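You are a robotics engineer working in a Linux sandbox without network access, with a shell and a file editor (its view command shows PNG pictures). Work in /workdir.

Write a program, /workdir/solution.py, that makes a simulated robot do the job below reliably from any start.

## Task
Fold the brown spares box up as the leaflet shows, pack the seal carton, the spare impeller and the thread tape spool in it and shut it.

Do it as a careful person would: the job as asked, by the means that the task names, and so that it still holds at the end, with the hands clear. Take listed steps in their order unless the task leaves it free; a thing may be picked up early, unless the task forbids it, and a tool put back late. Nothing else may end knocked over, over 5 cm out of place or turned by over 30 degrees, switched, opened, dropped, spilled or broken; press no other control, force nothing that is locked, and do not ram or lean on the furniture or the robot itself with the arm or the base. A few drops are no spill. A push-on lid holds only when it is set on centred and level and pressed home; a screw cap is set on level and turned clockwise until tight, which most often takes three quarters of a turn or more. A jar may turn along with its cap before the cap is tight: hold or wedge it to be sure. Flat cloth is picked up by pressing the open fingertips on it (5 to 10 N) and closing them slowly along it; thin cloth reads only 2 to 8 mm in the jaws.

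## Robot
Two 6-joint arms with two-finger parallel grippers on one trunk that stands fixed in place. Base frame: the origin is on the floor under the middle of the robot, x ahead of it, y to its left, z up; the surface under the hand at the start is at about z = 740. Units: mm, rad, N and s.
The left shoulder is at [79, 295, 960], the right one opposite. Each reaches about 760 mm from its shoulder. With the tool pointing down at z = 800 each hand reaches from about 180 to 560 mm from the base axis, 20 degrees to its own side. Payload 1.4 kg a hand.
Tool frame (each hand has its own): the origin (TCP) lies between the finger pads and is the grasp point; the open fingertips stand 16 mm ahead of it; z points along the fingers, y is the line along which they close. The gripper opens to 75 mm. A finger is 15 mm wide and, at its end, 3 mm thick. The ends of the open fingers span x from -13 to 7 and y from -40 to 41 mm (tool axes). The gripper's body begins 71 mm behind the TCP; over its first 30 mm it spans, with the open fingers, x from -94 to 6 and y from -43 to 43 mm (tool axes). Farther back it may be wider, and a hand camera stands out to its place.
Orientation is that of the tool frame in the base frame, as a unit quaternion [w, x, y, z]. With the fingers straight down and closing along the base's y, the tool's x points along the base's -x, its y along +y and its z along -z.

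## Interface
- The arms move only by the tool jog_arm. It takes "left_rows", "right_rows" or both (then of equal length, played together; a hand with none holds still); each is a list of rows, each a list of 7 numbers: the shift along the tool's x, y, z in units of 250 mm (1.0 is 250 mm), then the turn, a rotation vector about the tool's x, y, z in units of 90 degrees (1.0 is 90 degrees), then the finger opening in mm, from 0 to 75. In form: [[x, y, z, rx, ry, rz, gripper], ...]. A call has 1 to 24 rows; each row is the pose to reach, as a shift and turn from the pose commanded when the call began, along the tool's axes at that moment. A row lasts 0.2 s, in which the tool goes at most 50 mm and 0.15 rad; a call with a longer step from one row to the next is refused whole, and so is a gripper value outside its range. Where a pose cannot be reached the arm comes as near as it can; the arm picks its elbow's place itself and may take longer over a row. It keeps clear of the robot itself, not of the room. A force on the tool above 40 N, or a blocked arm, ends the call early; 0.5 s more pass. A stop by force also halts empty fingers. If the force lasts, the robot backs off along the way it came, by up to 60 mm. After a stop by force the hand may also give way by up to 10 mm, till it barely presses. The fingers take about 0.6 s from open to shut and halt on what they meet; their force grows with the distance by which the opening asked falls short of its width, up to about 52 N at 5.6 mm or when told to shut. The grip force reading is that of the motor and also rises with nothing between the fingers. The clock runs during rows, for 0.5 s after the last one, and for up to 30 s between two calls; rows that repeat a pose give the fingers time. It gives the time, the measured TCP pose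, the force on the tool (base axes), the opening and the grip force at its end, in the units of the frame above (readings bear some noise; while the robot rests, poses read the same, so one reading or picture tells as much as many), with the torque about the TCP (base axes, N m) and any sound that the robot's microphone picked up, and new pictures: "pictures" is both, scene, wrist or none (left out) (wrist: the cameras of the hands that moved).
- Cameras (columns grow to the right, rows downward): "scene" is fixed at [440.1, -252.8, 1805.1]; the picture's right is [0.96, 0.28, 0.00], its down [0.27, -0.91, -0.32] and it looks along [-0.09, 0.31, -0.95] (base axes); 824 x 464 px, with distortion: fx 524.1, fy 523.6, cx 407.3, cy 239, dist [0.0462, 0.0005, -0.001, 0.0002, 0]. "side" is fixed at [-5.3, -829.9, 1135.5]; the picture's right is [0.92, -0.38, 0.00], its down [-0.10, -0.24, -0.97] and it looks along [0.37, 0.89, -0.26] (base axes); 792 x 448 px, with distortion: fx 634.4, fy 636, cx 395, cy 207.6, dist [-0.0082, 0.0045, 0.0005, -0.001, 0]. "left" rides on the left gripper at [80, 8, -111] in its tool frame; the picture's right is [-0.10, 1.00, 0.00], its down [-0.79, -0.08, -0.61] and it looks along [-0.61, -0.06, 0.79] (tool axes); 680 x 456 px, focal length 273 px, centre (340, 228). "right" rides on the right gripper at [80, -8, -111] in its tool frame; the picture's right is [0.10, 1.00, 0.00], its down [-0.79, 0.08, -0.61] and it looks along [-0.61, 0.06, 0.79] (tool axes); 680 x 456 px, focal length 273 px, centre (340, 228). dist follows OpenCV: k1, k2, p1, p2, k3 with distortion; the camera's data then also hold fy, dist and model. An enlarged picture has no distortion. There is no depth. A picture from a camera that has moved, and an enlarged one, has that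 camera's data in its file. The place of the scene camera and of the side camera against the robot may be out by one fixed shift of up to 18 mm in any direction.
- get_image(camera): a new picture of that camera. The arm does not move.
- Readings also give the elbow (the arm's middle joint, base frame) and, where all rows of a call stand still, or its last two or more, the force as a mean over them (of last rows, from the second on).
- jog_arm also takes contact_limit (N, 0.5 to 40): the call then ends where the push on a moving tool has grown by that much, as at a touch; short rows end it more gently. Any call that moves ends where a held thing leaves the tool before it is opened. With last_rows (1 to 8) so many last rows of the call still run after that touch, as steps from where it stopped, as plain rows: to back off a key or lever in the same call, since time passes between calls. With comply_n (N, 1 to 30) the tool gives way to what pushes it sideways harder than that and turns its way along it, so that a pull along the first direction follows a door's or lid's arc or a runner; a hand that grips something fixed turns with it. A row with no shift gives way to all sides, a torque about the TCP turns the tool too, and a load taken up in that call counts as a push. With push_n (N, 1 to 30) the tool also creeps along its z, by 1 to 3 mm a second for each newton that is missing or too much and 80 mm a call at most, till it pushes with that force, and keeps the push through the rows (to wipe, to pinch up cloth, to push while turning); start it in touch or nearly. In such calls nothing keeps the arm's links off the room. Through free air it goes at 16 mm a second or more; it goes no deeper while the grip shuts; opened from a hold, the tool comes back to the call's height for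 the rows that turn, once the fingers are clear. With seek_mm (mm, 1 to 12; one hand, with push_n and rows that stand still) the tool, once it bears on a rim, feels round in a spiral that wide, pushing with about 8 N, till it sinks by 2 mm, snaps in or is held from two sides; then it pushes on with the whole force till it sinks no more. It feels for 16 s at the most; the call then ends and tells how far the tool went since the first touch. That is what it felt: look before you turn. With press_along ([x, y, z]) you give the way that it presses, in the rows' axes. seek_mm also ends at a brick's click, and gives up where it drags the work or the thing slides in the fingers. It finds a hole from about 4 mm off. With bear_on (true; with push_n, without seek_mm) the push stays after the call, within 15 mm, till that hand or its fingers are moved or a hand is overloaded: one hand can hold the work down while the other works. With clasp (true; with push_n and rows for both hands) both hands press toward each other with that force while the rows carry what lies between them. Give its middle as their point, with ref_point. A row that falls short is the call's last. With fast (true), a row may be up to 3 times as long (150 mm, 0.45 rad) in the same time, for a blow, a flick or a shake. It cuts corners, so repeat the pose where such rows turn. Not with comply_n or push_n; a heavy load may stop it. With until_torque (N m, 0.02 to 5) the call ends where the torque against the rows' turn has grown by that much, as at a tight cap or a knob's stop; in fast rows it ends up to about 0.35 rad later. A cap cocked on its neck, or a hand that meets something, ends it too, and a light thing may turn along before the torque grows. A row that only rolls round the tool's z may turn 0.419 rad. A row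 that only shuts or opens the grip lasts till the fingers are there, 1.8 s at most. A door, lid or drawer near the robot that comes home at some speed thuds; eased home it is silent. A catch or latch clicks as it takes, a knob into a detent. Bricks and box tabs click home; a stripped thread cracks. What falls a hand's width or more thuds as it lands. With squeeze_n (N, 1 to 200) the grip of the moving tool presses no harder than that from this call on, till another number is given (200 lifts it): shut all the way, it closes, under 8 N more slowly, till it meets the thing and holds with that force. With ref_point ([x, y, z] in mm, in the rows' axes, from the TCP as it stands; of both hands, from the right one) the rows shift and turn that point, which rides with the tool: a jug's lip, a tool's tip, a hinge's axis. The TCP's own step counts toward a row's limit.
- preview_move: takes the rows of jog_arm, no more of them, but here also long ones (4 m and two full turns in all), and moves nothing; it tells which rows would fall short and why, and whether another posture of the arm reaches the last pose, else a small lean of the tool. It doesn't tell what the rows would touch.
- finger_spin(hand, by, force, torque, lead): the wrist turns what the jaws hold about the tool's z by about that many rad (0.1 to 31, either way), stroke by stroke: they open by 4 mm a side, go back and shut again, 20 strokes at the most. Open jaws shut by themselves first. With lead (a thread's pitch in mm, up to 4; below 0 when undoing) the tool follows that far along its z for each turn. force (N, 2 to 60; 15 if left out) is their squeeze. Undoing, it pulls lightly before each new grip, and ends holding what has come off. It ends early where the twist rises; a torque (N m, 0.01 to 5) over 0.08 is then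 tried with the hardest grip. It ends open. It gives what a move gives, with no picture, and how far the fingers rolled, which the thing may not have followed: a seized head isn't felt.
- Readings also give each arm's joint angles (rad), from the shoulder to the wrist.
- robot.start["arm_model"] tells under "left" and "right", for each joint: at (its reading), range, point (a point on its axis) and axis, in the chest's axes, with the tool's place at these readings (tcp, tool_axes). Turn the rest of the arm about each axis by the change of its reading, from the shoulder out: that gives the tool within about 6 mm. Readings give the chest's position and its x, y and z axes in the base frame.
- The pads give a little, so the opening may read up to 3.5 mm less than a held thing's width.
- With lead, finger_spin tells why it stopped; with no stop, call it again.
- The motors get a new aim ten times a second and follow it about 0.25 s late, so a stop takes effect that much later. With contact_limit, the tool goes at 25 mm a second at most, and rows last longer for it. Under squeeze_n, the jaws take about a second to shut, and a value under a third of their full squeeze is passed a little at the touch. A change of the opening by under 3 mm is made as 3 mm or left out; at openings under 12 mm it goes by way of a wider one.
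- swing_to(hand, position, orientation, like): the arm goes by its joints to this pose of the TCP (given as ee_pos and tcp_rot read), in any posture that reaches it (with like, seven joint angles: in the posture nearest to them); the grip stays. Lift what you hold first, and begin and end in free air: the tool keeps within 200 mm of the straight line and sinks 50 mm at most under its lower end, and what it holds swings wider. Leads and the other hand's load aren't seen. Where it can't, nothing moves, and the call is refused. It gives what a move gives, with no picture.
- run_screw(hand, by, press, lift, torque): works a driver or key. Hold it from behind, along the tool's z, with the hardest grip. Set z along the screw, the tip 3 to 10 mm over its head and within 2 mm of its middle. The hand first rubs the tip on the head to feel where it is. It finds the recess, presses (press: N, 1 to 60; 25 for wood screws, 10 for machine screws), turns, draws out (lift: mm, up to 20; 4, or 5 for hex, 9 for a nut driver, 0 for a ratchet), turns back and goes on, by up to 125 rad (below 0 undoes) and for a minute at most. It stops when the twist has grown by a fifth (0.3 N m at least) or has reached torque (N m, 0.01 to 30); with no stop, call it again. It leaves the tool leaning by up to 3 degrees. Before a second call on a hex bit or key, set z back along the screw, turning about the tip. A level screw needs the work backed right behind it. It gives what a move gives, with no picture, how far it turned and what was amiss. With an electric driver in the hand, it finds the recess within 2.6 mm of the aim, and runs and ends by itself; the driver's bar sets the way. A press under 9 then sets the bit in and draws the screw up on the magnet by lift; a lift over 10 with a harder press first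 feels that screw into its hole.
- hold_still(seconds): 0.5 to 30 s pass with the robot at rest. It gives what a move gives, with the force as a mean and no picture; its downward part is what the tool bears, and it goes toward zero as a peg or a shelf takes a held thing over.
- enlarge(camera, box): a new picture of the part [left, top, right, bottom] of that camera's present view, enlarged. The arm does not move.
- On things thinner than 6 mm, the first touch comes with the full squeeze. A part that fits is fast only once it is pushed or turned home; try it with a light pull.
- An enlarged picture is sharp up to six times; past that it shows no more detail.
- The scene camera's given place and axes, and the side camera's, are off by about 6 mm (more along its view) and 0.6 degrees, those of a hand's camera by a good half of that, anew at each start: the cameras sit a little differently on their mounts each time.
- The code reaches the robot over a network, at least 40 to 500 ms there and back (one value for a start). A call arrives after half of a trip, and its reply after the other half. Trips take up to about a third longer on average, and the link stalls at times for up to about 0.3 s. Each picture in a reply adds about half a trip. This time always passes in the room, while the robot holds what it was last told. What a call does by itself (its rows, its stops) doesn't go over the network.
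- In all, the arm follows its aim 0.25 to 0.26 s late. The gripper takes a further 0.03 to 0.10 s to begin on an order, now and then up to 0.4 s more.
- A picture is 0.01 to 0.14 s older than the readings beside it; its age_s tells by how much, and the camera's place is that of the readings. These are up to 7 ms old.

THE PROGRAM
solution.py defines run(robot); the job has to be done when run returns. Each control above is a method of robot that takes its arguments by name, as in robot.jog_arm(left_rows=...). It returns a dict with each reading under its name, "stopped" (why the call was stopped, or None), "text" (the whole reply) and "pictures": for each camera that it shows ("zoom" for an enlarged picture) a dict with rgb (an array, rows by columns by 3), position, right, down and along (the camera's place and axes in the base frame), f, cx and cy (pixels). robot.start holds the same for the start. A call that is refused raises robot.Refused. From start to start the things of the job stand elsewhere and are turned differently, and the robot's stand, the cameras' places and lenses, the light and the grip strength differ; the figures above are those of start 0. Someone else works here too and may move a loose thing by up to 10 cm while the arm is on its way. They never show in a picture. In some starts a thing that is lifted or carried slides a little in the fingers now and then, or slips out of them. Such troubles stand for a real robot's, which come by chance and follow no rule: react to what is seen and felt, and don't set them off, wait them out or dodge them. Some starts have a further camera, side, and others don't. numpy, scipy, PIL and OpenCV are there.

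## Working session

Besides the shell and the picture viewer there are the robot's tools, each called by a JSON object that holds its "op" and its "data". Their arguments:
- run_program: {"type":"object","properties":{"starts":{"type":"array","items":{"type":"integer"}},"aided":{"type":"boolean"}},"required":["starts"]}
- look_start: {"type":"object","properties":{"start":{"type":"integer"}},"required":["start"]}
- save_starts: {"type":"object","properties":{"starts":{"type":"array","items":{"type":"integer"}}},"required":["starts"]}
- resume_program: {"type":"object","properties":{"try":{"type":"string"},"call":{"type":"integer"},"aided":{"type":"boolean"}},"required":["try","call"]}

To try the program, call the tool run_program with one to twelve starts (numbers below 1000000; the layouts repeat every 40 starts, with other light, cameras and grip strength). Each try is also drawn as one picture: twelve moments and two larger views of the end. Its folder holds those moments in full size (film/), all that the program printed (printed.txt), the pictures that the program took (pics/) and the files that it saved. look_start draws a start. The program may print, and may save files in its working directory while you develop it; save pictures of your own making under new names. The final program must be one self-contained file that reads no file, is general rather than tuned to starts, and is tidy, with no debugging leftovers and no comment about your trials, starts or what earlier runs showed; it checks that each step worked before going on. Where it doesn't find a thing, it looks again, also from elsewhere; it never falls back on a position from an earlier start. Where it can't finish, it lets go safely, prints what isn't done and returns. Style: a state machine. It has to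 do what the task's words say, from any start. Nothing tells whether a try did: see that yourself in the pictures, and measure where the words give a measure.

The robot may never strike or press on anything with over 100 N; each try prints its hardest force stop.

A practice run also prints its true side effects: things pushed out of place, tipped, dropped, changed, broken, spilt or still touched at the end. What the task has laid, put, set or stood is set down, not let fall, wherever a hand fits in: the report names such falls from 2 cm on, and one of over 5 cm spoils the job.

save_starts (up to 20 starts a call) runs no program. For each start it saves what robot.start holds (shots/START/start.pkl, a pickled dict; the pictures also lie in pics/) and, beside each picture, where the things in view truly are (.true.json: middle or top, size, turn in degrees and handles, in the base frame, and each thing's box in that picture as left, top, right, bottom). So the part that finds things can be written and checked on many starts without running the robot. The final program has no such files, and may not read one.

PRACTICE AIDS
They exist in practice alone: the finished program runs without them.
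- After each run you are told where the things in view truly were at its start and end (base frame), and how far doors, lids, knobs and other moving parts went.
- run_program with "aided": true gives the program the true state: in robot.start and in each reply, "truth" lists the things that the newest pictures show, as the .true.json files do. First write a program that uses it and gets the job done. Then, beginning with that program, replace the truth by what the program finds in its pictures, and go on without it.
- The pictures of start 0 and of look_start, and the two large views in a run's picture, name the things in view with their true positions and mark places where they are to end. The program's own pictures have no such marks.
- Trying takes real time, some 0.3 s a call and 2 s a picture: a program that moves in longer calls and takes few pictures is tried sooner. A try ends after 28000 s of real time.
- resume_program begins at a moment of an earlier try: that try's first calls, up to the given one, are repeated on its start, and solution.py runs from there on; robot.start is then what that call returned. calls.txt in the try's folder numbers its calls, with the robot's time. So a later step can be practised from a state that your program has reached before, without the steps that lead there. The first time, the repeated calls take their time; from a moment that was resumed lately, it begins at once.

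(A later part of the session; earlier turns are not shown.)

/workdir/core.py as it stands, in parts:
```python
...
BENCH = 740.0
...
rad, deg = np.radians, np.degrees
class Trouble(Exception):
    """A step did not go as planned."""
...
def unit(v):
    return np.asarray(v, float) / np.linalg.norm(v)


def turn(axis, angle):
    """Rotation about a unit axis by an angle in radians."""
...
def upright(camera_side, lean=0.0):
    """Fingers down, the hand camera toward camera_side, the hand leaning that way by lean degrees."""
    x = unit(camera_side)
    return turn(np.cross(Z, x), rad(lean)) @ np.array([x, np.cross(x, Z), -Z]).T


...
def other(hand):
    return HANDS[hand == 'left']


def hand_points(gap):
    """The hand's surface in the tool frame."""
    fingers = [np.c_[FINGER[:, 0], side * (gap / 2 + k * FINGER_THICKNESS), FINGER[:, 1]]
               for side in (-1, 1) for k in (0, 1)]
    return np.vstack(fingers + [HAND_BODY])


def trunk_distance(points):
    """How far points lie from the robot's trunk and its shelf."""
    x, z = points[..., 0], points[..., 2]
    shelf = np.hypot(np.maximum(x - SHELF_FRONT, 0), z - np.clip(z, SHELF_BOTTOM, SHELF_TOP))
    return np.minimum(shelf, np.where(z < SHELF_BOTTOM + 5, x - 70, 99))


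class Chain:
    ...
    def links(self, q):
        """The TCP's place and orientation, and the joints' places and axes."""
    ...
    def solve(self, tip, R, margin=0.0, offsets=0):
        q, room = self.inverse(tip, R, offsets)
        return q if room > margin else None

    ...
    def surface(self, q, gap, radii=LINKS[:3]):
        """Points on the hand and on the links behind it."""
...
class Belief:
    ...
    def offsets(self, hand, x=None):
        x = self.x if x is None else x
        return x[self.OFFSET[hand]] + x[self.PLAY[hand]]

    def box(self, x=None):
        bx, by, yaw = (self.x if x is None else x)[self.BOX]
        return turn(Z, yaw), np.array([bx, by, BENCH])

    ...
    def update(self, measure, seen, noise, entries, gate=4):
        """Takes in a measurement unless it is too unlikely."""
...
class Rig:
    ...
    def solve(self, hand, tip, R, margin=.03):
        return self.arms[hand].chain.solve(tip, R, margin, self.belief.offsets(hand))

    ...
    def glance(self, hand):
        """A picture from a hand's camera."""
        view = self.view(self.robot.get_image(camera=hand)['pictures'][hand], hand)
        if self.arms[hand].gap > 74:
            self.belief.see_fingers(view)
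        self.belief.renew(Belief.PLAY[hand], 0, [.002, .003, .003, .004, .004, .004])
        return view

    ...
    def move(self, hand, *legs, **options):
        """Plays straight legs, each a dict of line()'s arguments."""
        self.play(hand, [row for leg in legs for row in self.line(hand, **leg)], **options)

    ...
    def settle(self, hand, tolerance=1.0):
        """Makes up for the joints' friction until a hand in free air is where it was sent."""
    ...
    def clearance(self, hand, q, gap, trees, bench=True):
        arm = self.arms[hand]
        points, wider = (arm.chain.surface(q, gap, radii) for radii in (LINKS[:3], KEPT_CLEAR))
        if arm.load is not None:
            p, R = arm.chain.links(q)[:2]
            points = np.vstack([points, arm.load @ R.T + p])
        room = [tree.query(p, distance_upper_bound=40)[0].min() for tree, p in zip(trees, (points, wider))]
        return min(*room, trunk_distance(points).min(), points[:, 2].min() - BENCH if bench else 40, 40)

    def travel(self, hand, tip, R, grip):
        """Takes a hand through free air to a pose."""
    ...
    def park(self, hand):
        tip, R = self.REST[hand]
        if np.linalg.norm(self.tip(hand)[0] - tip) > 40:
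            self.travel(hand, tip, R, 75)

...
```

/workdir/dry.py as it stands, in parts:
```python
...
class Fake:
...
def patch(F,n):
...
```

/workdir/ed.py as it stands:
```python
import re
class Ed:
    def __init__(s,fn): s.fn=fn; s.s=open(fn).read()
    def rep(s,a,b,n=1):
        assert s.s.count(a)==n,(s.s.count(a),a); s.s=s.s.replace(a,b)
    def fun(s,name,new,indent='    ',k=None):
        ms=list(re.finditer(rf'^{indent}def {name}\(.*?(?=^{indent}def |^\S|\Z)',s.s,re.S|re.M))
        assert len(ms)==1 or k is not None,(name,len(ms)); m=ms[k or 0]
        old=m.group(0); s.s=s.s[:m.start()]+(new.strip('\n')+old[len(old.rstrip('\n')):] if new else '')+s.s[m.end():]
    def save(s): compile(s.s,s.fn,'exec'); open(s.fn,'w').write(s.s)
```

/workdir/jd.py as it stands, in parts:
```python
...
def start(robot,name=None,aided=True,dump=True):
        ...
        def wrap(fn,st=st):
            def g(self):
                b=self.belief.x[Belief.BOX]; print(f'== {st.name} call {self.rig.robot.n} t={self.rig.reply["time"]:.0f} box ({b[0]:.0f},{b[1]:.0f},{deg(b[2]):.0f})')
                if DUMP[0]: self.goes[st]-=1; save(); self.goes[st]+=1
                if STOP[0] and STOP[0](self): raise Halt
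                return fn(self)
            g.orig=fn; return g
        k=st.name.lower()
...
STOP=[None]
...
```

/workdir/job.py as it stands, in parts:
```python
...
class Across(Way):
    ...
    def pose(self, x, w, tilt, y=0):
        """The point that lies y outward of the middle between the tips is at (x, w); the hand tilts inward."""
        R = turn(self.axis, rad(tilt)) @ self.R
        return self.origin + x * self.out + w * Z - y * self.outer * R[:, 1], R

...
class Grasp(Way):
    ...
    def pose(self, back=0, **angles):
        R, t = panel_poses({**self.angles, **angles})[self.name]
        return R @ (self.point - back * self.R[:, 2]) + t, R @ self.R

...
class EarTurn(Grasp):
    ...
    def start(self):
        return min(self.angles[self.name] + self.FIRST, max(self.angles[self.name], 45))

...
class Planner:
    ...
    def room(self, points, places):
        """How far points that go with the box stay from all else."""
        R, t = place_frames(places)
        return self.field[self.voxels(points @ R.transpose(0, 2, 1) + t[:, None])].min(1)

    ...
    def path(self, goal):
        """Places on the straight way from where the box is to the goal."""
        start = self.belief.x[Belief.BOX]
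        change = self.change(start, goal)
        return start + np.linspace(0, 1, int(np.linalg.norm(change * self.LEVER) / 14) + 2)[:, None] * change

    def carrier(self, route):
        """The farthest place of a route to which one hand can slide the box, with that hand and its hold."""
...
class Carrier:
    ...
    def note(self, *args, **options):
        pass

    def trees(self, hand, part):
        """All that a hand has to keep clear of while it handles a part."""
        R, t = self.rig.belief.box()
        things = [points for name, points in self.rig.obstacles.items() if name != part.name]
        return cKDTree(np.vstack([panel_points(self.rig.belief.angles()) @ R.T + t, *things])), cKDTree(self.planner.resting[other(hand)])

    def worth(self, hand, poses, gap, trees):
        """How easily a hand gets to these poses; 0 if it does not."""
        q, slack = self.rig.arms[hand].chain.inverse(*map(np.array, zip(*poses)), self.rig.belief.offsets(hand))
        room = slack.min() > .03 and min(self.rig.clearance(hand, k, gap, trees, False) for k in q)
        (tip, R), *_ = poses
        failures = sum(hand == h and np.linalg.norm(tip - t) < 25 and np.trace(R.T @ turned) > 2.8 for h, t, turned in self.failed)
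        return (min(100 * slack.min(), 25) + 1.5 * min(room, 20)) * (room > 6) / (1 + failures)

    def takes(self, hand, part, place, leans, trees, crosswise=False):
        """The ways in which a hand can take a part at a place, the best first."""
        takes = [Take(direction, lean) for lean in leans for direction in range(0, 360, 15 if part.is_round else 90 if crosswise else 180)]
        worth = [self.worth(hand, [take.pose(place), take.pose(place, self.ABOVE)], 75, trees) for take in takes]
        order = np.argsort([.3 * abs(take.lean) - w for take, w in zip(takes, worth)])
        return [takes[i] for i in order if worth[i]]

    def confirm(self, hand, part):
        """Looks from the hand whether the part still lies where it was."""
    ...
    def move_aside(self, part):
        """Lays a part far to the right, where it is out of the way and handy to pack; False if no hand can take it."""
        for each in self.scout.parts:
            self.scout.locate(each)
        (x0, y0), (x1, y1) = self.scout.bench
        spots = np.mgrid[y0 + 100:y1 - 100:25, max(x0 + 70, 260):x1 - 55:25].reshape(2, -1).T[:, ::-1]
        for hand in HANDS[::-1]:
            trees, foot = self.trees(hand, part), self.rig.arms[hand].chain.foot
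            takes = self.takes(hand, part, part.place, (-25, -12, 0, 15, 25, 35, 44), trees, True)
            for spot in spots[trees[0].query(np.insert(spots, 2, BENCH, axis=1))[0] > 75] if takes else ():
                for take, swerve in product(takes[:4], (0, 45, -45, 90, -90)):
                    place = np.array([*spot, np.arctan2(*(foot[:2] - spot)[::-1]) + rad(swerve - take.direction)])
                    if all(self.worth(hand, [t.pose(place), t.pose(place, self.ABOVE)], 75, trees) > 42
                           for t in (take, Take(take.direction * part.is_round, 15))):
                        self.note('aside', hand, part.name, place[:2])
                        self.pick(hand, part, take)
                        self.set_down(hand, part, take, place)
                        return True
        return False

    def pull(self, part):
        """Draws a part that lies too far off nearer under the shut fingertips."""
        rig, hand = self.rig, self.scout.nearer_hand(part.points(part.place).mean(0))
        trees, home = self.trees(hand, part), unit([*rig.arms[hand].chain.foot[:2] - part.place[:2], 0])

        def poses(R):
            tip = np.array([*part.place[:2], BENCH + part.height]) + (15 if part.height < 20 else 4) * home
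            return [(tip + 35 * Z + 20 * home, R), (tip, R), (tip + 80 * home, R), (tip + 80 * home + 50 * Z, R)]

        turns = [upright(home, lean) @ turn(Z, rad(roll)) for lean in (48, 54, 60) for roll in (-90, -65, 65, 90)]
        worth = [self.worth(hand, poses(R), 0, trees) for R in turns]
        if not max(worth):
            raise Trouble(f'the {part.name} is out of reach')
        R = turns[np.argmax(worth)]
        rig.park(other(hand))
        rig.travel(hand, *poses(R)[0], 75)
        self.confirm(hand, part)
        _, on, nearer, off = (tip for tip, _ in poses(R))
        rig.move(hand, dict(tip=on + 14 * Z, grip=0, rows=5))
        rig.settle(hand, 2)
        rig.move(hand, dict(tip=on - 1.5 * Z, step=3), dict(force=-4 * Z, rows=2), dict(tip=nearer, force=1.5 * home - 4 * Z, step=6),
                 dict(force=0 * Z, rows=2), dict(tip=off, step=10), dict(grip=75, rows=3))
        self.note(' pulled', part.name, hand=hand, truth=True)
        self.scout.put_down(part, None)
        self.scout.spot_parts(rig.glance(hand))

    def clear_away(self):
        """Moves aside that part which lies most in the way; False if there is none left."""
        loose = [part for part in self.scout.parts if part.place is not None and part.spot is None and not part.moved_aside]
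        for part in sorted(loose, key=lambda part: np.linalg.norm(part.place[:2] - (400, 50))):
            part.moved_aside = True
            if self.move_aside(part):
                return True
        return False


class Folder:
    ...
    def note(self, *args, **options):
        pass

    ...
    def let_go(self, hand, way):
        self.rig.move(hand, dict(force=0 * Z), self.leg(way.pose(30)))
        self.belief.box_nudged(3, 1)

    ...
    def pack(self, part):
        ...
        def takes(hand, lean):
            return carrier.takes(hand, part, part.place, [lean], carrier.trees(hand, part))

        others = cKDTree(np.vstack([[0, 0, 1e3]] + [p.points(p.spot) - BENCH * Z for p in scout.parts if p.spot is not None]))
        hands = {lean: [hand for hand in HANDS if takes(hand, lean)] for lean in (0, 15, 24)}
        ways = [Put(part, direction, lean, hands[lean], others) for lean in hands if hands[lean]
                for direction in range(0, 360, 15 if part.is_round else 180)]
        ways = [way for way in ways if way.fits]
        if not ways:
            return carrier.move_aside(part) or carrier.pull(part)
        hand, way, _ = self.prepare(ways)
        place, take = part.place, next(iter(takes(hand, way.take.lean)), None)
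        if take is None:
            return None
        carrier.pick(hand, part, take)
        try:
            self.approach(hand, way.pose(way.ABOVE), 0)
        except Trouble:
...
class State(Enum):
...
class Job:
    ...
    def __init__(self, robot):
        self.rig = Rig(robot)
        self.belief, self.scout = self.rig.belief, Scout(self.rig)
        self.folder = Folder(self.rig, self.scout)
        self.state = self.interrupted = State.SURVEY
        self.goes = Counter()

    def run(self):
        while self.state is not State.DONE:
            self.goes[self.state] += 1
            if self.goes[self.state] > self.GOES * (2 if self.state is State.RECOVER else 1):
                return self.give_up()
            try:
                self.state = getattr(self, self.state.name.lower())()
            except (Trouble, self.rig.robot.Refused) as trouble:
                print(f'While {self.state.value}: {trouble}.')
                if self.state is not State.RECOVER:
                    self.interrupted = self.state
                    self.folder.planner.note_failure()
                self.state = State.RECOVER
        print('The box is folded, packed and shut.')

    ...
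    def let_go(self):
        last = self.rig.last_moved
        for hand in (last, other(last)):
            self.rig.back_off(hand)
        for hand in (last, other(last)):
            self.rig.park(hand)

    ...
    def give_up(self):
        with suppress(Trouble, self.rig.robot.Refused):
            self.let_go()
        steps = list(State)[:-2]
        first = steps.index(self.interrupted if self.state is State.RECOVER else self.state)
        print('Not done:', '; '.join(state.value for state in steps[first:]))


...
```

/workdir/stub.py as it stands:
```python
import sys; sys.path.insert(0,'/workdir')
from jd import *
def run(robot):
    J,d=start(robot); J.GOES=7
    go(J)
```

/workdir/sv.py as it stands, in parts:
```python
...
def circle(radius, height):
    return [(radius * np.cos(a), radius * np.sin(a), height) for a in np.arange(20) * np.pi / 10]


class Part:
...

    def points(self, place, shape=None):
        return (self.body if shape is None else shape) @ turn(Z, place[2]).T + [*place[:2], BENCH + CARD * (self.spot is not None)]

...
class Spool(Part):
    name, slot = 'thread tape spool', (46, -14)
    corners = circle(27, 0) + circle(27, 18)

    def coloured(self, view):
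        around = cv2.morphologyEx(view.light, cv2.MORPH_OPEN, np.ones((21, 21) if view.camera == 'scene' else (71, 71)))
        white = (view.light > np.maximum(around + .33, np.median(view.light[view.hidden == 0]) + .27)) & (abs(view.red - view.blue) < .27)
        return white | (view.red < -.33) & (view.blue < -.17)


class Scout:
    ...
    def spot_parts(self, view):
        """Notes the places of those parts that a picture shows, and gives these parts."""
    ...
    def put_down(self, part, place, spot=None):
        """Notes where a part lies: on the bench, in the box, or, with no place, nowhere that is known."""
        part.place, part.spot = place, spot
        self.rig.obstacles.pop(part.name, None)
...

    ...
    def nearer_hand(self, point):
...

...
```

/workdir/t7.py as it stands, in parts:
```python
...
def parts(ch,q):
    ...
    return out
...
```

View /workdir/m.png

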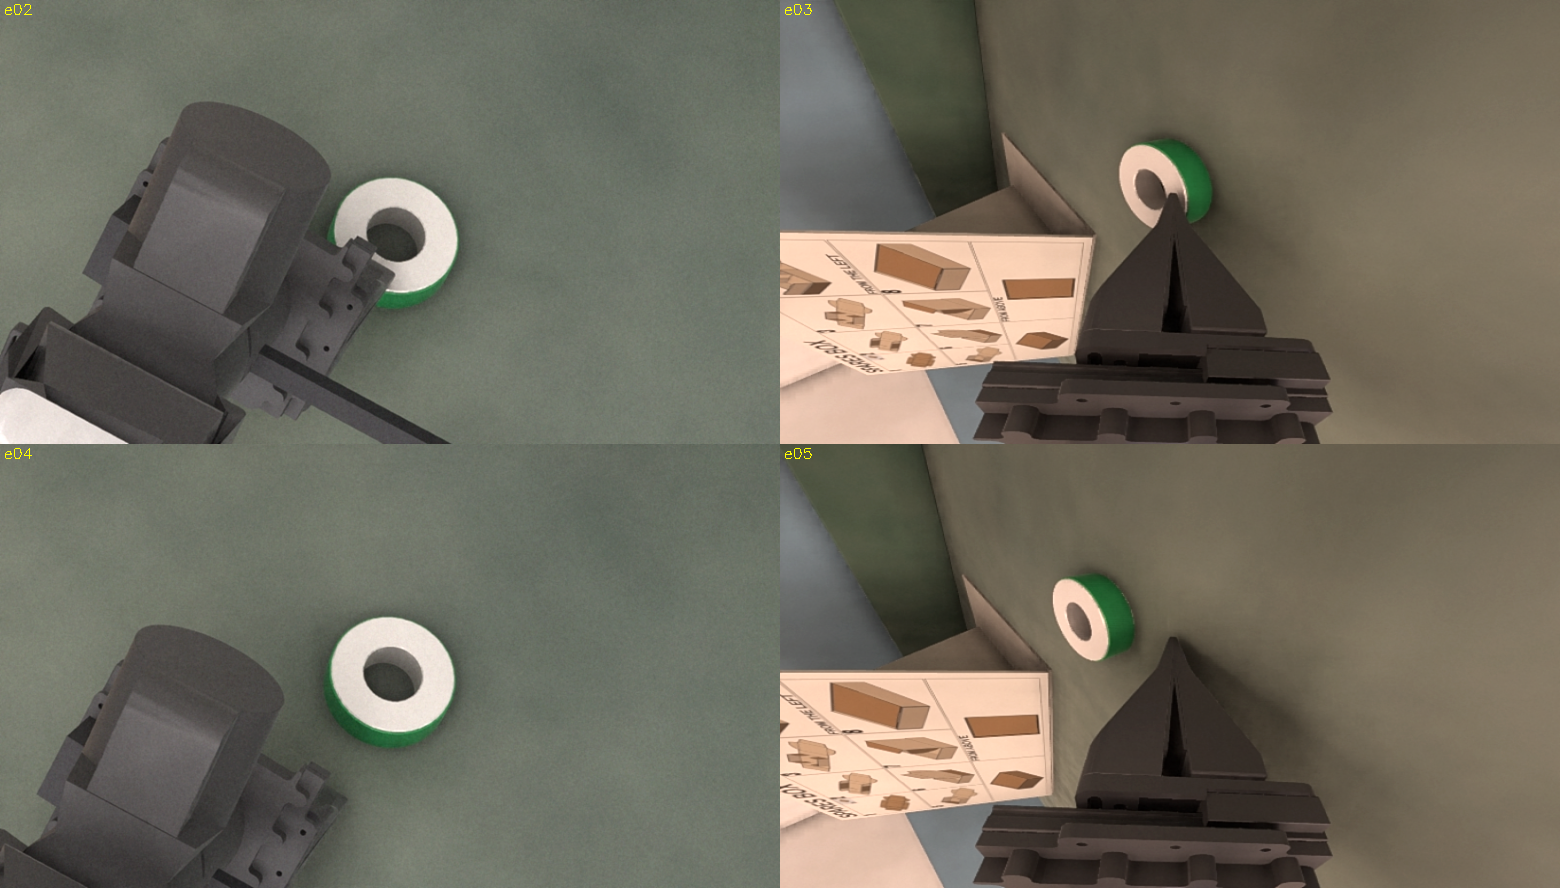

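```bash
cd /workdir && python - <<'EOF'
import pickle,json,glob,numpy as np
for n in range(40):
    T={}
    for fn in glob.glob(f'/workdir/shots/{n}/pics/*.true.json'): T.update({t['name']:t for t in json.load(open(fn))['things']})
    for k in('seal carton','spare impeller','thread tape spool'):
        if k in T:
            c=T[k]['centre']; r=np.hypot(c[0]-60,c[1]+300); rl=np.hypot(c[0]-60,c[1]-300)
            if min(r,rl)>625 or c[0]<262: print(n,k,c[:2],round(r),round(rl),T[k]['yaw'])
EOF
sed -n 44,60p sv.py; sed -n 176,183p core.py
cat > t20.py <<'EOF'
from dry import *
F=Fake(8); patch(F,8); J,d=start(F,'092_8_832',aided=False); rig=J.rig; part=J.scout.parts[1]; C=J.folder.carrier; a=rig.arms['right']
print(part.place, deg(J.belief.offsets('right')))
C.failed=[]
for t in C.takes('right',part,part.place,[0,15,24],C.trees('right',part)):
  for up in(58,0):
    tip,R=t.pose(part.place,up); q=a.chain.solve(tip,R); out=[]
    for k in(q,q-J.belief.offsets('right')):
        S=a.chain.surface(k,75); dd=trunk_distance(S); j=dd.argmin(); out+=[dd[j].round(),S[j].round(),j-len(hand_points(75))]
    print(t.direction,t.lean,up,out)
q=a.q; S=a.chain.surface(q,75); dd=trunk_distance(S); print('now',dd.min(),S[dd.argmin()])
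F=Fake(8); J,d=start(F,'092_8_835',aided=False); a=J.rig.arms['right']; S=a.chain.surface(a.q,75); dd=trunk_distance(S); print('stop',dd.min(),S[dd.argmin()],dd.argmin()-len(hand_points(75)),a.chain.links(a.q)[2].round(),a.pose)
for name,h in(('092_8_818','right'),('092_8_853','right'),('092_8_538','left')):
    J,d=start(F,name,aided=False); a=J.rig.arms[h]; S=a.chain.surface(a.q,a.gap); dd=trunk_distance(S); print('stop',dd.min(),S[dd.argmin()],dd.argmin()-len(hand_points(75)),(S[dd.argmin()]-a.pose[0])@a.pose[1],a.chain.links(a.q)[2][3:].round().tolist(),a.gap)
EOF
python t20.py 2>&1 | sed 's/np.float64//g; s/np.int64//g; s/array//g'
```

```text
10 seal carton [253.0, -260.0] 197 592 23.0
17 thread tape spool [711.0, -24.0] 707 727 -173.0
22 seal carton [209.0, -237.0] 162 557 107.0
24 seal carton [261.0, 5.0] 365 357 48.0
24 spare impeller [258.0, -147.0] 250 489 -9.0
28 spare impeller [699.0, -93.0] 672 750 86.0
30 thread tape spool [747.0, -68.0] 725 779 166.0
31 thread tape spool [742.0, -187.0] 691 838 93.0
32 seal carton [254.0, -113.0] 269 456 16.0
39 thread tape spool [687.0, -180.0] 638 790 145.0

class Part:
    """A thing to be packed. The jaws close along its y; its place is its x, y and yaw."""

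    name, corners, slot, is_round = '', None, None, True

    def __init__(self):
        self.place, self.moved_aside = None, False
        self.spot = None        # its place in the box frame, once it is packed
        self.corners = np.array(self.corners, float)
        self.width, self.height = np.ptp(self.corners[:, 1:], axis=0)
        footprint = fill(outline_of(self.corners)[:, :2], 6)
        self.body = np.vstack([np.insert(footprint, 2, z, axis=1) for z in np.linspace(0, self.height, 4)])

    def coloured(self, view):
        """Where a picture has this part's colours."""
        raise NotImplementedError
# ---------------------------------------------------------------- the arms

TIP = 16.0                                                    # the fingertips ahead of the TCP
STIFFNESS = np.array([80, 80, 80, 10, 10, 10.])               # N m / rad
FRICTION = np.array([4.3, 10.4, 7.9, 7.4, 7, 6.7]) * 1e-3     # rad that a moving joint trails
BACKLASH = np.array([2.5, 0.8, 0, 0, 0, 0]) * 1e-3            # rad that a link trails its motor
FLEX = np.array([1.2, 1.8, 0.8, 4, 4, 4]) * 1e-3              # rad / N m between motor and link
JOINTS = [0, 1, 3, 4, 5, 6]
[ 230.1 -369.1    1.2] [ 2.7 -0.4 -0.7 -4.3  1.7 -2.1]
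180 0 58 [(13.0), ([ 171., -354.,  868.]), (-387), (0.0), ([ 156., -340.,  865.]), (-449)]
180 0 0 [(14.0), ([ 171., -354.,  810.]), (-387), (0.0), ([ 157., -460.,  857.]), (-119)]
now 76.19990398046 [193.7 -32.7 936.3]
stop 5.463911462084091 [ 163.2 -345.   870.6] -386 [[  60. -300.  919.]
 [  80. -303.  960.]
 [  64. -301. 1224.]
 [ 252. -330. 1058.]
 [ 285. -335.  981.]
 [ 244. -328.  949.]] (([ 215.6, -363.3,  817.9]), ([[-0.4, -0.9, -0.1],
       [-0.9,  0.4,  0. ],
       [ 0. ,  0.1, -1. ]]))
stop 4.870468133739686 [ 161.7 -350.4  872.2] -386 [  6.2  58.9 -48.5] [[252.0, -343.0, 1059.0], [284.0, -350.0, 982.0], [243.0, -339.0, 950.0]] 74.8
stop 5.517816841584482 [ 163.5 -343.4  869.2] -386 [  6.3  59.2 -48.4] [[251.0, -330.0, 1057.0], [285.0, -335.0, 980.0], [243.0, -327.0, 948.0]] 74.8
stop 24.476897182287757 [180.1  22.3 879.5] -661 [  6.2 -36.8 -42.7] [[216.0, -25.0, 1078.0], [234.0, -61.0, 1005.0], [217.0, -26.0, 969.0]] 35.6
```

```bash
cd /workdir && cat > e1.py <<'EOF'
from ed import Ed
e=Ed('sv.py')
e.rep('''    def points(self, place, shape=None):
''','''    def catch(self, outward):
        """How far out from its middle lies the edge of its top over which a fingertip can draw it back."""
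        top = self.corners[self.corners[:, 2] == self.height]
        return (top @ turn(Z, self.place[2]).T @ outward).max()

    def points(self, place, shape=None):
''')
e.rep('''    corners = circle(27, 0) + circle(27, 18)
''','''    corners = circle(27, 0) + circle(27, 18)

    def catch(self, outward):
        return -10      # the near edge of its hole
''')
e.save()
e=Ed('core.py')
e.rep('''        return min(*room, trunk_distance(points).min(), points[:, 2].min() - BENCH if bench else 40, 40)
''','''        room.append(trunk_distance(points).min())
        if room[-1] < 50:       # the robot goes by its readings when it keeps clear of itself
            room.append(trunk_distance(arm.chain.surface(q - self.belief.offsets(hand), gap)).min() - 3)
        return min(*room, points[:, 2].min() - BENCH if bench else 40, 40)
''')
e.save()
e=Ed('job.py')
e.rep("(room > 6) / (1 + failures)","(room > 6) * max(1 - failures / 2, 0)")
e.rep("max(x0 + 70, 260)","max(x0 + 70, 290)")
e.fun('pull','''    def pull(self, part):
        """Hooks the shut fingertips into a part that lies too far off and draws it nearer."""
        rig, hand = self.rig, self.scout.nearer_hand(part.points(part.place).mean(0))
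        trees, home = self.trees(hand, part), unit([*rig.arms[hand].chain.foot[:2] - part.place[:2], 0])

        def tips(R):
            tip = np.array([*part.place[:2], BENCH + part.height - 4]) - (part.catch(-home) + 9) * home + 2 * R[:, 0] * [1, 1, 0]
            return tip + 40 * Z + 25 * home, tip, tip + 90 * home, tip + 100 * home + 50 * Z

        turns = [upright(home, lean) @ turn(Z, rad(roll)) for lean in (36, 42, 48, 54, 60) for roll in (-90, 90, -65, 65)]
        worth = [min(self.worth(hand, [(tip, R) for tip in tips(R)], 0, trees), 45) for R in turns]
        if not max(worth):
            raise Trouble(f'the {part.name} is out of reach')
        R = turns[np.argmax(worth)]
        rig.park(other(hand))
        rig.travel(hand, tips(R)[0], R, 75)
        self.confirm(hand, part)
        _, hooked, nearer, off = tips(R)
        rig.move(hand, dict(tip=hooked + 16 * Z, grip=0, rows=5))
        rig.settle(hand, 2)
        rig.move(hand, dict(tip=hooked, step=3), dict(force=-2 * Z, rows=2), dict(tip=nearer, force=home - 2 * Z, step=4),
                 dict(force=0 * Z, rows=2), dict(tip=nearer + 20 * Z, step=4), dict(tip=off, step=10), dict(grip=75, rows=3))
        self.note(' pulled', part.name, np.argmax(worth), hand=hand, truth=True)
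        self.scout.put_down(part, None)
        self.scout.spot_parts(rig.glance(hand))

    def make_handy(self, part):
        """Brings a part to where a hand can take it in a way that also fits into the box."""
        if self.move_aside(part):
            return
        if self.failed:
            self.failed = []
        else:
            self.pull(part)
''')
e.rep("return carrier.move_aside(part) or carrier.pull(part)","return carrier.make_handy(part)")
e.save()
EOF
python e1.py; sed -i 's/GOES=7/GOES=10/' stub.py; cat > solution.py <<'EOF'
import sys; sys.path.insert(0,'/workdir')
from jd import *
def run(robot):
    J,d=start(robot,'092_17_887'); J.goes.clear(); J.GOES=5
    STOP[0]=lambda J:J.state is State.SHUT
    J.run()
EOF
```

```text
(no output)
```

{"op": "resume_program", "data": {"try": "092_start17", "call": 887, "aided": true}}

```text
start 17: the program crashed; ended at 2053 s after 80 calls; force stops 0; side effects: none; picture: runs/094_start17/film.png
truly, at the start (base frame, mm): brown spares box middle [501.0, 168.0, 741.0], turned 6.0 degrees; seal carton middle [492.0, -160.0, 752.0], turned -97.0 degrees; brown spares box inside top [501.0, 170.0, 743.0], turned 6.0 degrees; spare impeller middle [474.0, -79.0, 751.0], turned -96.0 degrees; thread tape spool middle [711.0, -24.0, 749.0], turned -173.0 degrees; brown spares box left side middle [388.0, 157.0, 741.0], turned to -0.0 degrees (shut 90.0, open 0.0); brown spares box left back ear middle [379.0, 249.0, 741.0], turned to 0.0 degrees (shut 90.0, open 0.0); brown spares box left front ear middle [397.0, 65.0, 741.0], turned to -0.0 degrees (shut 90.0, open 0.0); brown spares box back wall middle [492.0, 262.0, 741.0], turned to -0.0 degrees (shut 90.0, open 0.0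); brown spares box left lid wing middle [381.0, 344.0, 741.0], turned to 0.0 degrees (shut 90.0, open 0.0); brown spares box front wall middle [511.0, 75.0, 741.0], turned to -0.0 degrees (shut 90.0, open 0.0); brown spares box wall top middle [514.0, 44.0, 741.0], turned to -0.0 degrees (shut 90.0, open 0.0); brown spares box lid middle [484.0, 351.0, 741.0], turned to -0.0 degrees (shut 90.0, open 0.0); brown spares box inner wall middle [517.0, 14.0, 741.0], turned to -0.0 degrees (shut 90.0, open 0.0); brown spares box right side middle [615.0, 180.0, 741.0], turned to -0.0 degrees (shut 90.0, open 0.0); brown spares box right back ear middle [606.0, 272.0, 741.0], turned to 0.0 degrees (shut 90.0, open 0.0)
truly, at the end (base frame, mm): brown spares box middle [401.0, 105.0, 741.0], turned 28.0 degrees; seal carton middle [361.0, 78.0, 755.0], turned -61.0 degrees; brown spares box inside top [400.0, 106.0, 743.0], turned 28.0 degrees; spare impeller middle [390.0, 126.0, 754.0], turned 82.0 degrees; thread tape spool middle [443.0, 121.0, 752.0], turned -75.0 degrees; brown spares box left lid wing middle [260.0, 191.0, 836.0], turned to 86.5 degrees (shut 90.0, open 0.0); brown spares box lid middle [328.0, 240.0, 819.0], turned to 0.1 degrees (shut 90.0, open 0.0); brown spares box left back ear middle [320.0, 134.0, 770.0], turned to 88.2 degrees (shut 90.0, open 0.0); brown spares box lid flap middle [311.0, 272.0, 880.0], turned to 72.4 degrees (shut 90.0, open 0.0); brown spares box left side middle [324.0, 63.0, 769.0], turned to 88.7 degrees (shut 90.0, open 0.0); brown spares box back wall middle [360.0, 181.0, 760.0], turned to 41.4 degrees (shut 90.0, open 0.0); brown spares box wall top middle [431.0, 49.0, 797.0], turned to 79.9 degrees (shut 90.0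, open 0.0); brown spares box right lid wing middle [406.0, 269.0, 836.0], turned to 88.9 degrees (shut 90.0, open 0.0); brown spares box right back ear middle [422.0, 188.0, 769.0], turned to 88.0 degrees (shut 90.0, open 0.0); brown spares box inner wall middle [429.0, 52.0, 771.0], turned to 99.3 degrees (shut 90.0, open 0.0); brown spares box left front ear middle [380.0, 21.0, 770.0], turned to 89.6 degrees (shut 90.0, open 0.0)
truly, parts that move: brown spares box left side turns from 90 (shut) to 0 (open) degrees: -0 at the start, -0 to 88.7 on the way, 88.7 at the end; brown spares box left back ear turns from 90 (shut) to 0 (open) degrees: 0 at the start, 0 to 88.3 on the way, 88.2 at the end; brown spares box left front ear turns from 90 (shut) to 0 (open) degrees: -0 at the start, -0 to 89.6 on the way, 89.6 at the end; brown spares box back wall turns from 90 (shut) to 0 (open) degrees: -0 at the start, -0 to 42.9 on the way, 41.4 at the end; brown spares box left lid wing turns from 90 (shut) to 0 (open) degrees: 0 at the start, 0 to 86.6 on the way, 86.5 at the end; brown spares box front wall turns from 90 (shut) to 0 (open) degrees: -0 at the start, -0 to 89.6 on the way, 89.6 at the end; brown spares box wall top turns from 90 (shut) to 0 (open) degrees: -0 at the start, -0 to 79.9 on the way, 79.9 at the end; brown spares box lid turns from 90 (shut) to 0 (open) degrees: -0 at the start, -0 to 0.3 on the way, 0.1 at the end
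== PACK call 887 t=1892 box (400,201,27)
  settle [-0.3  0.4  1.9] -> [ 1.1 -0.5  1.2] 1 calls; trim [-1.6  5.8 -6.7  3.6  0.   0. ]
 pulled thread tape spool 8 true [637.0, -61.0, 749.0] yaw -179.0 tilt 0 inbox [  90.5 -341.5    9. ] {} [402, 202] 28.0 [  64.7 -341.2   57.1] F[ 1.2 -0.6 -1. ] g75.0/0.1
== PACK call 897 t=1915 box (400,201,27)
aside right thread tape spool [ 366. -320.]
 picked thread tape spool [629.8 -65.4] 195 35 true [636.0, -59.0, 749.0] yaw -179.0 tilt 0 inbox [  90.6 -339.2    9. ] {} [402, 202] 28.0 [  82.  -340.4    1.8] F[0.4 0.5 1.6] g52.2/15.7
== PACK call 912 t=1949 box (400,201,27)
slide left ('L', 1, 0) [400. 100.] 27.35
 seen {} fit 1.00 {'B': 41.6} [401, 104] 28.0
plan right ('thread tape spool', 180, 24, array([48. , -4.5]), np.float64(7.9)) None
 picked thread tape spool [ 375.5 -320.6] 105 24 true [384.0, -317.0, 749.0] yaw 163.0 tilt 0 inbox [-211.2 -362.1    9. ] {} [401, 104] 28.0 [-218.8 -362.4    3.5] F[0.1 0.6 2.8] g52.3/17.5
  settle [-0.8  1.2  2.3] -> [0.9 1.7 1.6] 6 calls; trim [ 0.5  2.8 -6.5  0.6  0.8  0. ]
  settle [ 0.4 -0.7 -4.4] -> [-0.9 -0.1 -4.1] 6 calls; trim [ 0.5 -0.7  8.2 -1.8  0.8  0. ]
 put thread tape spool [45.  -4.5  0. ] true [444.0, 120.0, 752.0] yaw -75.0 tilt 0 inbox [48.2 -5.1 12. ] {} [401, 104] 28.0 [43.7 -4.4  3.8] F[-2.9 -1.5  1.4] g52.3/16.8
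 packed thread tape spool [38.9 -2.5  0. ] true [443.0, 121.0, 752.0] yaw -75.0 tilt 0 inbox [47.8 -3.8 12. ] {} [401, 105] 28.0
== PACK call 961 t=2037 box (399,102,28)
== SHUT call 967 t=2052 box (399,102,28)
Traceback (most recent call last):
  File "solution.py", line 6, in run
    J.run()
    ~~~~~^^
  File "/workdir/job.py", line 1239, in run
    self.state = getattr(self, self.state.name.lower())()
                 ~~~~~~~~~~~~~~~~~~~~~~~~~~~~~~~~~~~~~~^^
  File "/workdir/jd.py", line 32, in g
    if STOP[0] and STOP[0](self): raise Halt
                                  ^^^^^^^^^^
jd.Halt
```

```bash
cd /workdir
python - <<'EOF'
from ed import Ed
e=Ed('job.py')
e.rep('''            except (Trouble, self.rig.robot.Refused) as trouble:
''','''            except self.troubles as trouble:
''')
e.rep('''        self.goes = Counter()
''','''        self.goes = Counter()

    @property
    def troubles(self):
        """What a step may raise; a picture that makes no sense may also upset the reckoning."""
        return Trouble, self.rig.robot.Refused, ArithmeticError, LookupError, ValueError, cv2.error
''')
e.rep("with suppress(Trouble, self.rig.robot.Refused):\n            self.let_go()","with suppress(*self.troubles):\n            self.let_go()")
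e.save()
e=Ed('jd.py')
e.rep("                return fn(self)\n","""                try: return fn(self)
                except (ArithmeticError,LookupError,ValueError,cv2.error):
                    import traceback; print('CRASH',traceback.format_exc()); raise
""")
e.save()
EOF
python build.py s; python -c "import solution"
```

```text
2458 lines
```

{"op": "run_program", "data": {"starts": [58,59,60], "aided": false}}

```text
start 58: the program ran to its end; ended at 1888 s after 760 calls; force stops 0; side effects: none; picture: runs/095_start58/film.png
truly, at the start (base frame, mm): brown spares box middle [420.0, 259.0, 741.0], turned -4.0 degrees; seal carton middle [406.0, 11.0, 752.0], turned 30.0 degrees; brown spares box inside top [421.0, 261.0, 743.0], turned -4.0 degrees; spare impeller middle [557.0, -11.0, 751.0], turned -172.0 degrees; thread tape spool middle [622.0, -150.0, 749.0], turned 175.0 degrees; brown spares box left side middle [307.0, 268.0, 741.0], turned to -0.0 degrees (shut 90.0, open 0.0); brown spares box left back ear middle [314.0, 360.0, 741.0], turned to 0.0 degrees (shut 90.0, open 0.0); brown spares box back wall middle [427.0, 353.0, 741.0], turned to -0.0 degrees (shut 90.0, open 0.0); brown spares box left front ear middle [300.0, 175.0, 741.0], turned to -0.0 degrees (shut 90.0, open 0.0); brown spares box front wall middle [413.0, 165.0, 741.0], turned to -0.0 degrees (shut 90.0, open 0.0); brown spares box left lid wing middle [332.0, 452.0, 741.0], turned to 0.0 degrees (shut 90.0, open 0.0); brown spares box wall top middle [411.0, 134.0, 741.0], turned to -0.0 degrees (shut 90.0, open 0.0); brown spares box lid middle [434.0, 442.0, 741.0], turned to -0.0 degrees (shut 90.0, open 0.0); brown spares box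 inner wall middle [409.0, 104.0, 741.0], turned to -0.0 degrees (shut 90.0, open 0.0); brown spares box right side middle [534.0, 251.0, 741.0], turned to -0.0 degrees (shut 90.0, open 0.0); brown spares box right back ear middle [541.0, 343.0, 741.0], turned to 0.0 degrees (shut 90.0, open 0.0)
truly, at the end (base frame, mm): brown spares box middle [403.0, 215.0, 741.0], turned 26.0 degrees; seal carton middle [355.0, 186.0, 755.0], turned 116.0 degrees; brown spares box inside top [402.0, 217.0, 743.0], turned 26.0 degrees; spare impeller middle [392.0, 230.0, 754.0], turned -53.0 degrees; thread tape spool middle [450.0, 227.0, 752.0], turned -172.0 degrees; brown spares box back wall middle [374.0, 276.0, 769.0], turned to 87.8 degrees (shut 90.0, open 0.0); brown spares box left back ear middle [324.0, 248.0, 769.0], turned to 89.5 degrees (shut 90.0, open 0.0); brown spares box right back ear middle [427.0, 297.0, 769.0], turned to 89.5 degrees (shut 90.0, open 0.0); brown spares box lid middle [400.0, 222.0, 795.0], turned to 94.0 degrees (shut 90.0, open 0.0); brown spares box left lid wing middle [327.0, 184.0, 774.0], turned to 90.4 degrees (shut 90.0, open 0.0); brown spares box left side middle [325.0, 178.0, 769.0], turned to 89.7 degrees (shut 90.0, open 0.0); brown spares box right lid wing middle [475.0, 255.0, 774.0], turned to 89.4 degrees (shut 90.0, open 0.0); brown spares box right side middle [481.0, 253.0, 769.0], turned to 89.7 degrees (shut 90.0, open 0.0); brown spares box wall top middle [431.0, 158.0, 797.0], turned to 80.1 degrees (shut 90.0, open 0.0); brown spares box lid flap middle [427.0, 166.0, 770.0], turned to 85.8 degrees (shut 90.0, open 0.0); brown spares box inner wall middle [429.0, 161.0, 771.0], turned to 99.0 degrees (shut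 90.0, open 0.0)
truly, parts that move: brown spares box left side turns from 90 (shut) to 0 (open) degrees: -0 at the start, -0 to 146.5 on the way, 89.7 at the end; brown spares box left back ear turns from 90 (shut) to 0 (open) degrees: 0 at the start, -24 to 147.9 on the way, 89.5 at the end; brown spares box back wall turns from 90 (shut) to 0 (open) degrees: -0 at the start, -1.4 to 90.4 on the way, 87.8 at the end; brown spares box left front ear turns from 90 (shut) to 0 (open) degrees: -0 at the start, -23.7 to 147.1 on the way, 89.6 at the end; brown spares box front wall turns from 90 (shut) to 0 (open) degrees: -0 at the start, -1.9 to 90.5 on the way, 89.6 at the end; brown spares box left lid wing turns from 90 (shut) to 0 (open) degrees: 0 at the start, 0 to 151.8 on the way, 90.4 at the end; brown spares box wall top turns from 90 (shut) to 0 (open) degrees: -0 at the start, -1.6 to 97.8 on the way, 80.1 at the end; brown spares box lid turns from 90 (shut) to 0 (open) degrees: -0 at the start, -1.3 to 94 on the way, 94 at the end
While standing the sides up: the box does not look as expected.
While standing the sides up: the box does not look as expected.
While packing the parts: the seal carton has slipped out of the fingers.
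While packing the parts: the seal carton has been moved.
The box is folded, packed and shut.

start 59: the program ran to its end; ended at 2063 s after 779 calls; force stops 0; side effects: none; picture: runs/095_start59/film.png
truly, at the start (base frame, mm): brown spares box middle [459.0, 92.0, 741.0], turned 2.0 degrees; seal carton middle [427.0, -164.0, 752.0], turned -15.0 degrees; brown spares box inside top [459.0, 94.0, 743.0], turned 2.0 degrees; spare impeller middle [626.0, -105.0, 751.0], turned -11.0 degrees; thread tape spool middle [395.0, -289.0, 749.0], turned 159.0 degrees; brown spares box left side middle [345.0, 89.0, 741.0], turned to -0.0 degrees (shut 90.0, open 0.0); brown spares box left front ear middle [348.0, -4.0, 741.0], turned to -0.0 degrees (shut 90.0, open 0.0); brown spares box left back ear middle [343.0, 182.0, 741.0], turned to 0.0 degrees (shut 90.0, open 0.0); brown spares box front wall middle [462.0, -2.0, 741.0], turned to -0.0 degrees (shut 90.0, open 0.0); brown spares box inner wall middle [463.0, -64.0, 741.0], turned to -0.0 degrees (shut 90.0, open 0.0); brown spares box wall top middle [462.0, -33.0, 741.0], turned to -0.0 degrees (shut 90.0, open 0.0); brown spares box back wall middle [457.0, 186.0, 741.0], turned to -0.0 degrees (shut 90.0, open 0.0); brown spares box left lid wing middle [352.0, 275.0, 741.0], turned to 0.0 degrees (shut 90.0, open 0.0); brown spares box lid middle [454.0, 275.0, 741.0], turned to -0.0 degrees (shut 90.0, open 0.0); brown spares box right side middle [573.0, 95.0, 741.0], turned to -0.0 degrees (shut 90.0, open 0.0); brown spares box right front ear middle [576.0, 2.0, 741.0], turned to -0.0 degrees (shut 90.0, open 0.0)
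truly, at the end (base frame, mm): brown spares box middle [381.0, 239.0, 741.0], turned 15.0 degrees; seal carton middle [427.0, -164.0, 752.0], turned -15.0 degrees; brown spares box inside top [380.0, 241.0, 743.0], turned 15.0 degrees; spare impeller middle [645.0, -133.0, 751.0], turned 12.0 degrees; thread tape spool middle [395.0, -289.0, 749.0], turned 159.0 degrees; brown spares box lid flap middle [333.0, 416.0, 887.0], turned to 72.4 degrees (shut 90.0, open 0.0); brown spares box left lid wing middle [265.0, 350.0, 840.0], turned to 87.8 degrees (shut 90.0, open 0.0); brown spares box lid middle [342.0, 384.0, 823.0], turned to 0.7 degrees (shut 90.0, open 0.0); brown spares box right lid wing middle [424.0, 393.0, 840.0], turned to 89.5 degrees (shut 90.0, open 0.0); brown spares box left back ear middle [308.0, 286.0, 770.0], turned to 88.1 degrees (shut 90.0, open 0.0); brown spares box back wall middle [358.0, 322.0, 761.0], turned to 44.1 degrees (shut 90.0, open 0.0); brown spares box right back ear middle [419.0, 316.0, 769.0], turned to 88.0 degrees (shut 90.0, open 0.0); brown spares box left side middle [296.0, 216.0, 769.0], turned to 88.9 degrees (shut 90.0, open 0.0); brown spares box right side middle [464.0, 261.0, 769.0], turned to 89.6 degrees (shut 90.0, open 0.0); brown spares box wall top middle [397.0, 178.0, 797.0], turned to 81.1 degrees (shut 90.0, open 0.0); brown spares box left front ear middle [341.0, 163.0, 770.0], turned to 89.6 degrees (shut 90.0, open 0.0)
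truly, parts that move: brown spares box left side turns from 90 (shut) to 0 (open) degrees: -0 at the start, -0 to 145.3 on the way, 88.9 at the end; brown spares box left front ear turns from 90 (shut) to 0 (open) degrees: -0 at the start, -20.4 to 147.6 on the way, 89.6 at the end; brown spares box left back ear turns from 90 (shut) to 0 (open) degrees: 0 at the start, -20.6 to 147.6 on the way, 88.1 at the end; brown spares box front wall turns from 90 (shut) to 0 (open) degrees: -0 at the start, -2 to 90.5 on the way, 89.6 at the end; brown spares box inner wall turns from 90 (shut) to 0 (open) degrees: -0 at the start, -0 to 100.9 on the way, 98.1 at the end; brown spares box wall top turns from 90 (shut) to 0 (open) degrees: -0 at the start, -1.8 to 97.5 on the way, 81.1 at the end; brown spares box back wall turns from 90 (shut) to 0 (open) degrees: -0 at the start, -1.2 to 44.1 on the way, 44.1 at the end; brown spares box left lid wing turns from 90 (shut) to 0 (open) degrees: 0 at the start, 0 to 147.8 on the way, 87.8 at the end
While packing the parts: the spare impeller is not between the fingers.
While packing the parts: the spare impeller is not between the fingers.
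While packing the parts: the spare impeller is not between the fingers.
While packing the parts: the spare impeller is not between the fingers.
While packing the parts: the spare impeller is not between the fingers.
While packing the parts: the spare impeller is not between the fingers.
While packing the parts: the spare impeller has slipped out of the fingers.
While packing the parts: the spare impeller is not between the fingers.
While packing the parts: the spare impeller is not between the fingers.
While packing the parts: the spare impeller is not between the fingers.
Not done: packing the parts; shutting the lid

start 60: the program ran to its end; ended at 1742 s after 698 calls; force stops 0; side effects: none; picture: runs/095_start60/film.png
truly, at the start (base frame, mm): brown spares box middle [404.0, 52.0, 741.0], turned -30.0 degrees; seal carton middle [444.0, -282.0, 752.0], turned -57.0 degrees; brown spares box inside top [404.0, 54.0, 743.0], turned -30.0 degrees; spare impeller middle [439.0, -189.0, 751.0], turned -46.0 degrees; thread tape spool middle [626.0, -231.0, 749.0], turned 117.0 degrees; brown spares box left front ear middle [258.0, 30.0, 741.0], turned to -0.0 degrees (shut 90.0, open 0.0); brown spares box left side middle [305.0, 110.0, 741.0], turned to -0.0 degrees (shut 90.0, open 0.0); brown spares box front wall middle [356.0, -29.0, 741.0], turned to -0.0 degrees (shut 90.0, open 0.0); brown spares box wall top middle [340.0, -56.0, 741.0], turned to -0.0 degrees (shut 90.0, open 0.0); brown spares box inner wall middle [325.0, -82.0, 741.0], turned to -0.0 degrees (shut 90.0, open 0.0); brown spares box left back ear middle [352.0, 190.0, 741.0], turned to 0.0 degrees (shut 90.0, open 0.0); brown spares box right front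 ear middle [455.0, -85.0, 741.0], turned to -0.0 degrees (shut 90.0, open 0.0); brown spares box back wall middle [451.0, 134.0, 741.0], turned to -0.0 degrees (shut 90.0, open 0.0); brown spares box right side middle [502.0, -6.0, 741.0], turned to -0.0 degrees (shut 90.0, open 0.0); brown spares box left lid wing middle [410.0, 265.0, 741.0], turned to 0.0 degrees (shut 90.0, open 0.0); brown spares box lid middle [497.0, 210.0, 741.0], turned to -0.0 degrees (shut 90.0, open 0.0)
truly, at the end (base frame, mm): brown spares box middle [359.0, 146.0, 741.0], turned 10.0 degrees; seal carton middle [315.0, 121.0, 755.0], turned -72.0 degrees; brown spares box inside top [359.0, 148.0, 743.0], turned 10.0 degrees; thread tape spool middle [410.0, 145.0, 752.0], turned 134.0 degrees; brown spares box back wall middle [347.0, 213.0, 769.0], turned to 87.8 degrees (shut 90.0, open 0.0); brown spares box left back ear middle [292.0, 199.0, 769.0], turned to 89.5 degrees (shut 90.0, open 0.0); brown spares box right back ear middle [404.0, 219.0, 769.0], turned to 89.5 degrees (shut 90.0, open 0.0); brown spares box lid middle [358.0, 153.0, 794.0], turned to 94.1 degrees (shut 90.0, open 0.0); brown spares box left lid wing middle [277.0, 137.0, 774.0], turned to 88.4 degrees (shut 90.0, open 0.0); brown spares box left side middle [274.0, 131.0, 769.0], turned to 89.7 degrees (shut 90.0, open 0.0); brown spares box right lid wing middle [439.0, 165.0, 774.0], turned to 89.9 degrees (shut 90.0, open 0.0); brown spares box right side middle [444.0, 161.0, 769.0], turned to 89.7 degrees (shut 90.0, open 0.0); brown spares box wall top middle [370.0, 84.0, 797.0], turned to 79.4 degrees (shut 90.0, open 0.0); brown spares box lid flap middle [369.0, 92.0, 769.0], turned to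 85.7 degrees (shut 90.0, open 0.0); brown spares box inner wall middle [369.0, 87.0, 771.0], turned to 99.8 degrees (shut 90.0, open 0.0); brown spares box left front ear middle [314.0, 74.0, 769.0], turned to 89.6 degrees (shut 90.0, open 0.0)
truly, parts that move: brown spares box left front ear turns from 90 (shut) to 0 (open) degrees: -0 at the start, -19.4 to 147.7 on the way, 89.6 at the end; brown spares box left side turns from 90 (shut) to 0 (open) degrees: -0 at the start, -0 to 144.9 on the way, 89.7 at the end; brown spares box front wall turns from 90 (shut) to 0 (open) degrees: -0 at the start, -2.2 to 90.4 on the way, 89.6 at the end; brown spares box wall top turns from 90 (shut) to 0 (open) degrees: -0 at the start, -1.4 to 97.6 on the way, 79.4 at the end; brown spares box inner wall turns from 90 (shut) to 0 (open) degrees: -0 at the start, -0 to 109.9 on the way, 99.8 at the end; brown spares box left back ear turns from 90 (shut) to 0 (open) degrees: 0 at the start, -19.7 to 147.8 on the way, 89.5 at the end; brown spares box right front ear turns from 90 (shut) to 0 (open) degrees: -0 at the start, -27.8 to 147.7 on the way, 89.6 at the end; brown spares box back wall turns from 90 (shut) to 0 (open) degrees: -0 at the start, -1.3 to 90.4 on the way, 87.8 at the end
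The box is folded, packed and shut.
```

```bash
cd /workdir; cp final.py fallback_095.py; tail -150 runs/095_start59/calls.txt | awk '{printf "%s:%s ", $1, substr($4,1,3)}' | cut -c1-900; echo; ls runs/095_start59/pics/*right.png | xargs -n1 basename | tail -24 | tr '\n' ' '; cat runs/095_start59/pics/$(ls runs/095_start59/pics | grep right.json | tail -1)
```

```text
630:get 631:jog 632:jog 633:jog 634:jog 635:get 636:jog 637:jog 638:get 639:jog 640:jog 641:jog 642:jog 643:jog 644:jog 645:jog 646:jog 647:jog 648:jog 649:jog 650:get 651:jog 652:get 653:jog 654:jog 655:jog 656:get 657:jog 658:jog 659:get 660:jog 661:get 662:jog 663:jog 664:jog 665:jog 666:jog 667:jog 668:jog 669:jog 670:jog 671:jog 672:jog 673:get 674:jog 675:get 676:jog 677:jog 678:jog 679:get 680:jog 681:jog 682:get 683:jog 684:get 685:jog 686:jog 687:jog 688:jog 689:jog 690:jog 691:jog 692:jog 693:swi 694:jog 695:get 696:swi 697:jog 698:get 699:jog 700:jog 701:jog 702:get 703:jog 704:jog 705:get 706:jog 707:get 708:jog 709:jog 710:jog 711:jog 712:jog 713:jog 714:jog 715:jog 716:jog 717:jog 718:jog 719:get 720:jog 721:get 722:jog 723:jog 724:jog 725:get 726:jog 727:jog 728:get 729:jog 730:get 731:jog 732:jog 733:jog 734:jog 735:jog 736:jog 737:get 738:jog 739:get 740:jog 741:jog 742:

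588_right.png 607_right.png 612_right.png 626_right.png 631_right.png 648_right.png 653_right.png 671_right.png 676_right.png 681_right.png 684_right.png 702_right.png 707_right.png 725_right.png 730_right.png 748_right.png 753_right.png 771_right.png 776_right.png 789_right.png 794_right.png 812_right.png 817_right.png 821_right.png {"position": [578.4, -241.6, 911.1], "right": [-0.6514, -0.2904, -0.701], "down": [-0.6955, 0.5979, 0.3986], "along": [0.3034, 0.7471, -0.5915], "f": 273.4, "cx": 340.0, "cy": 228.0, "age_s": 0.031}
```

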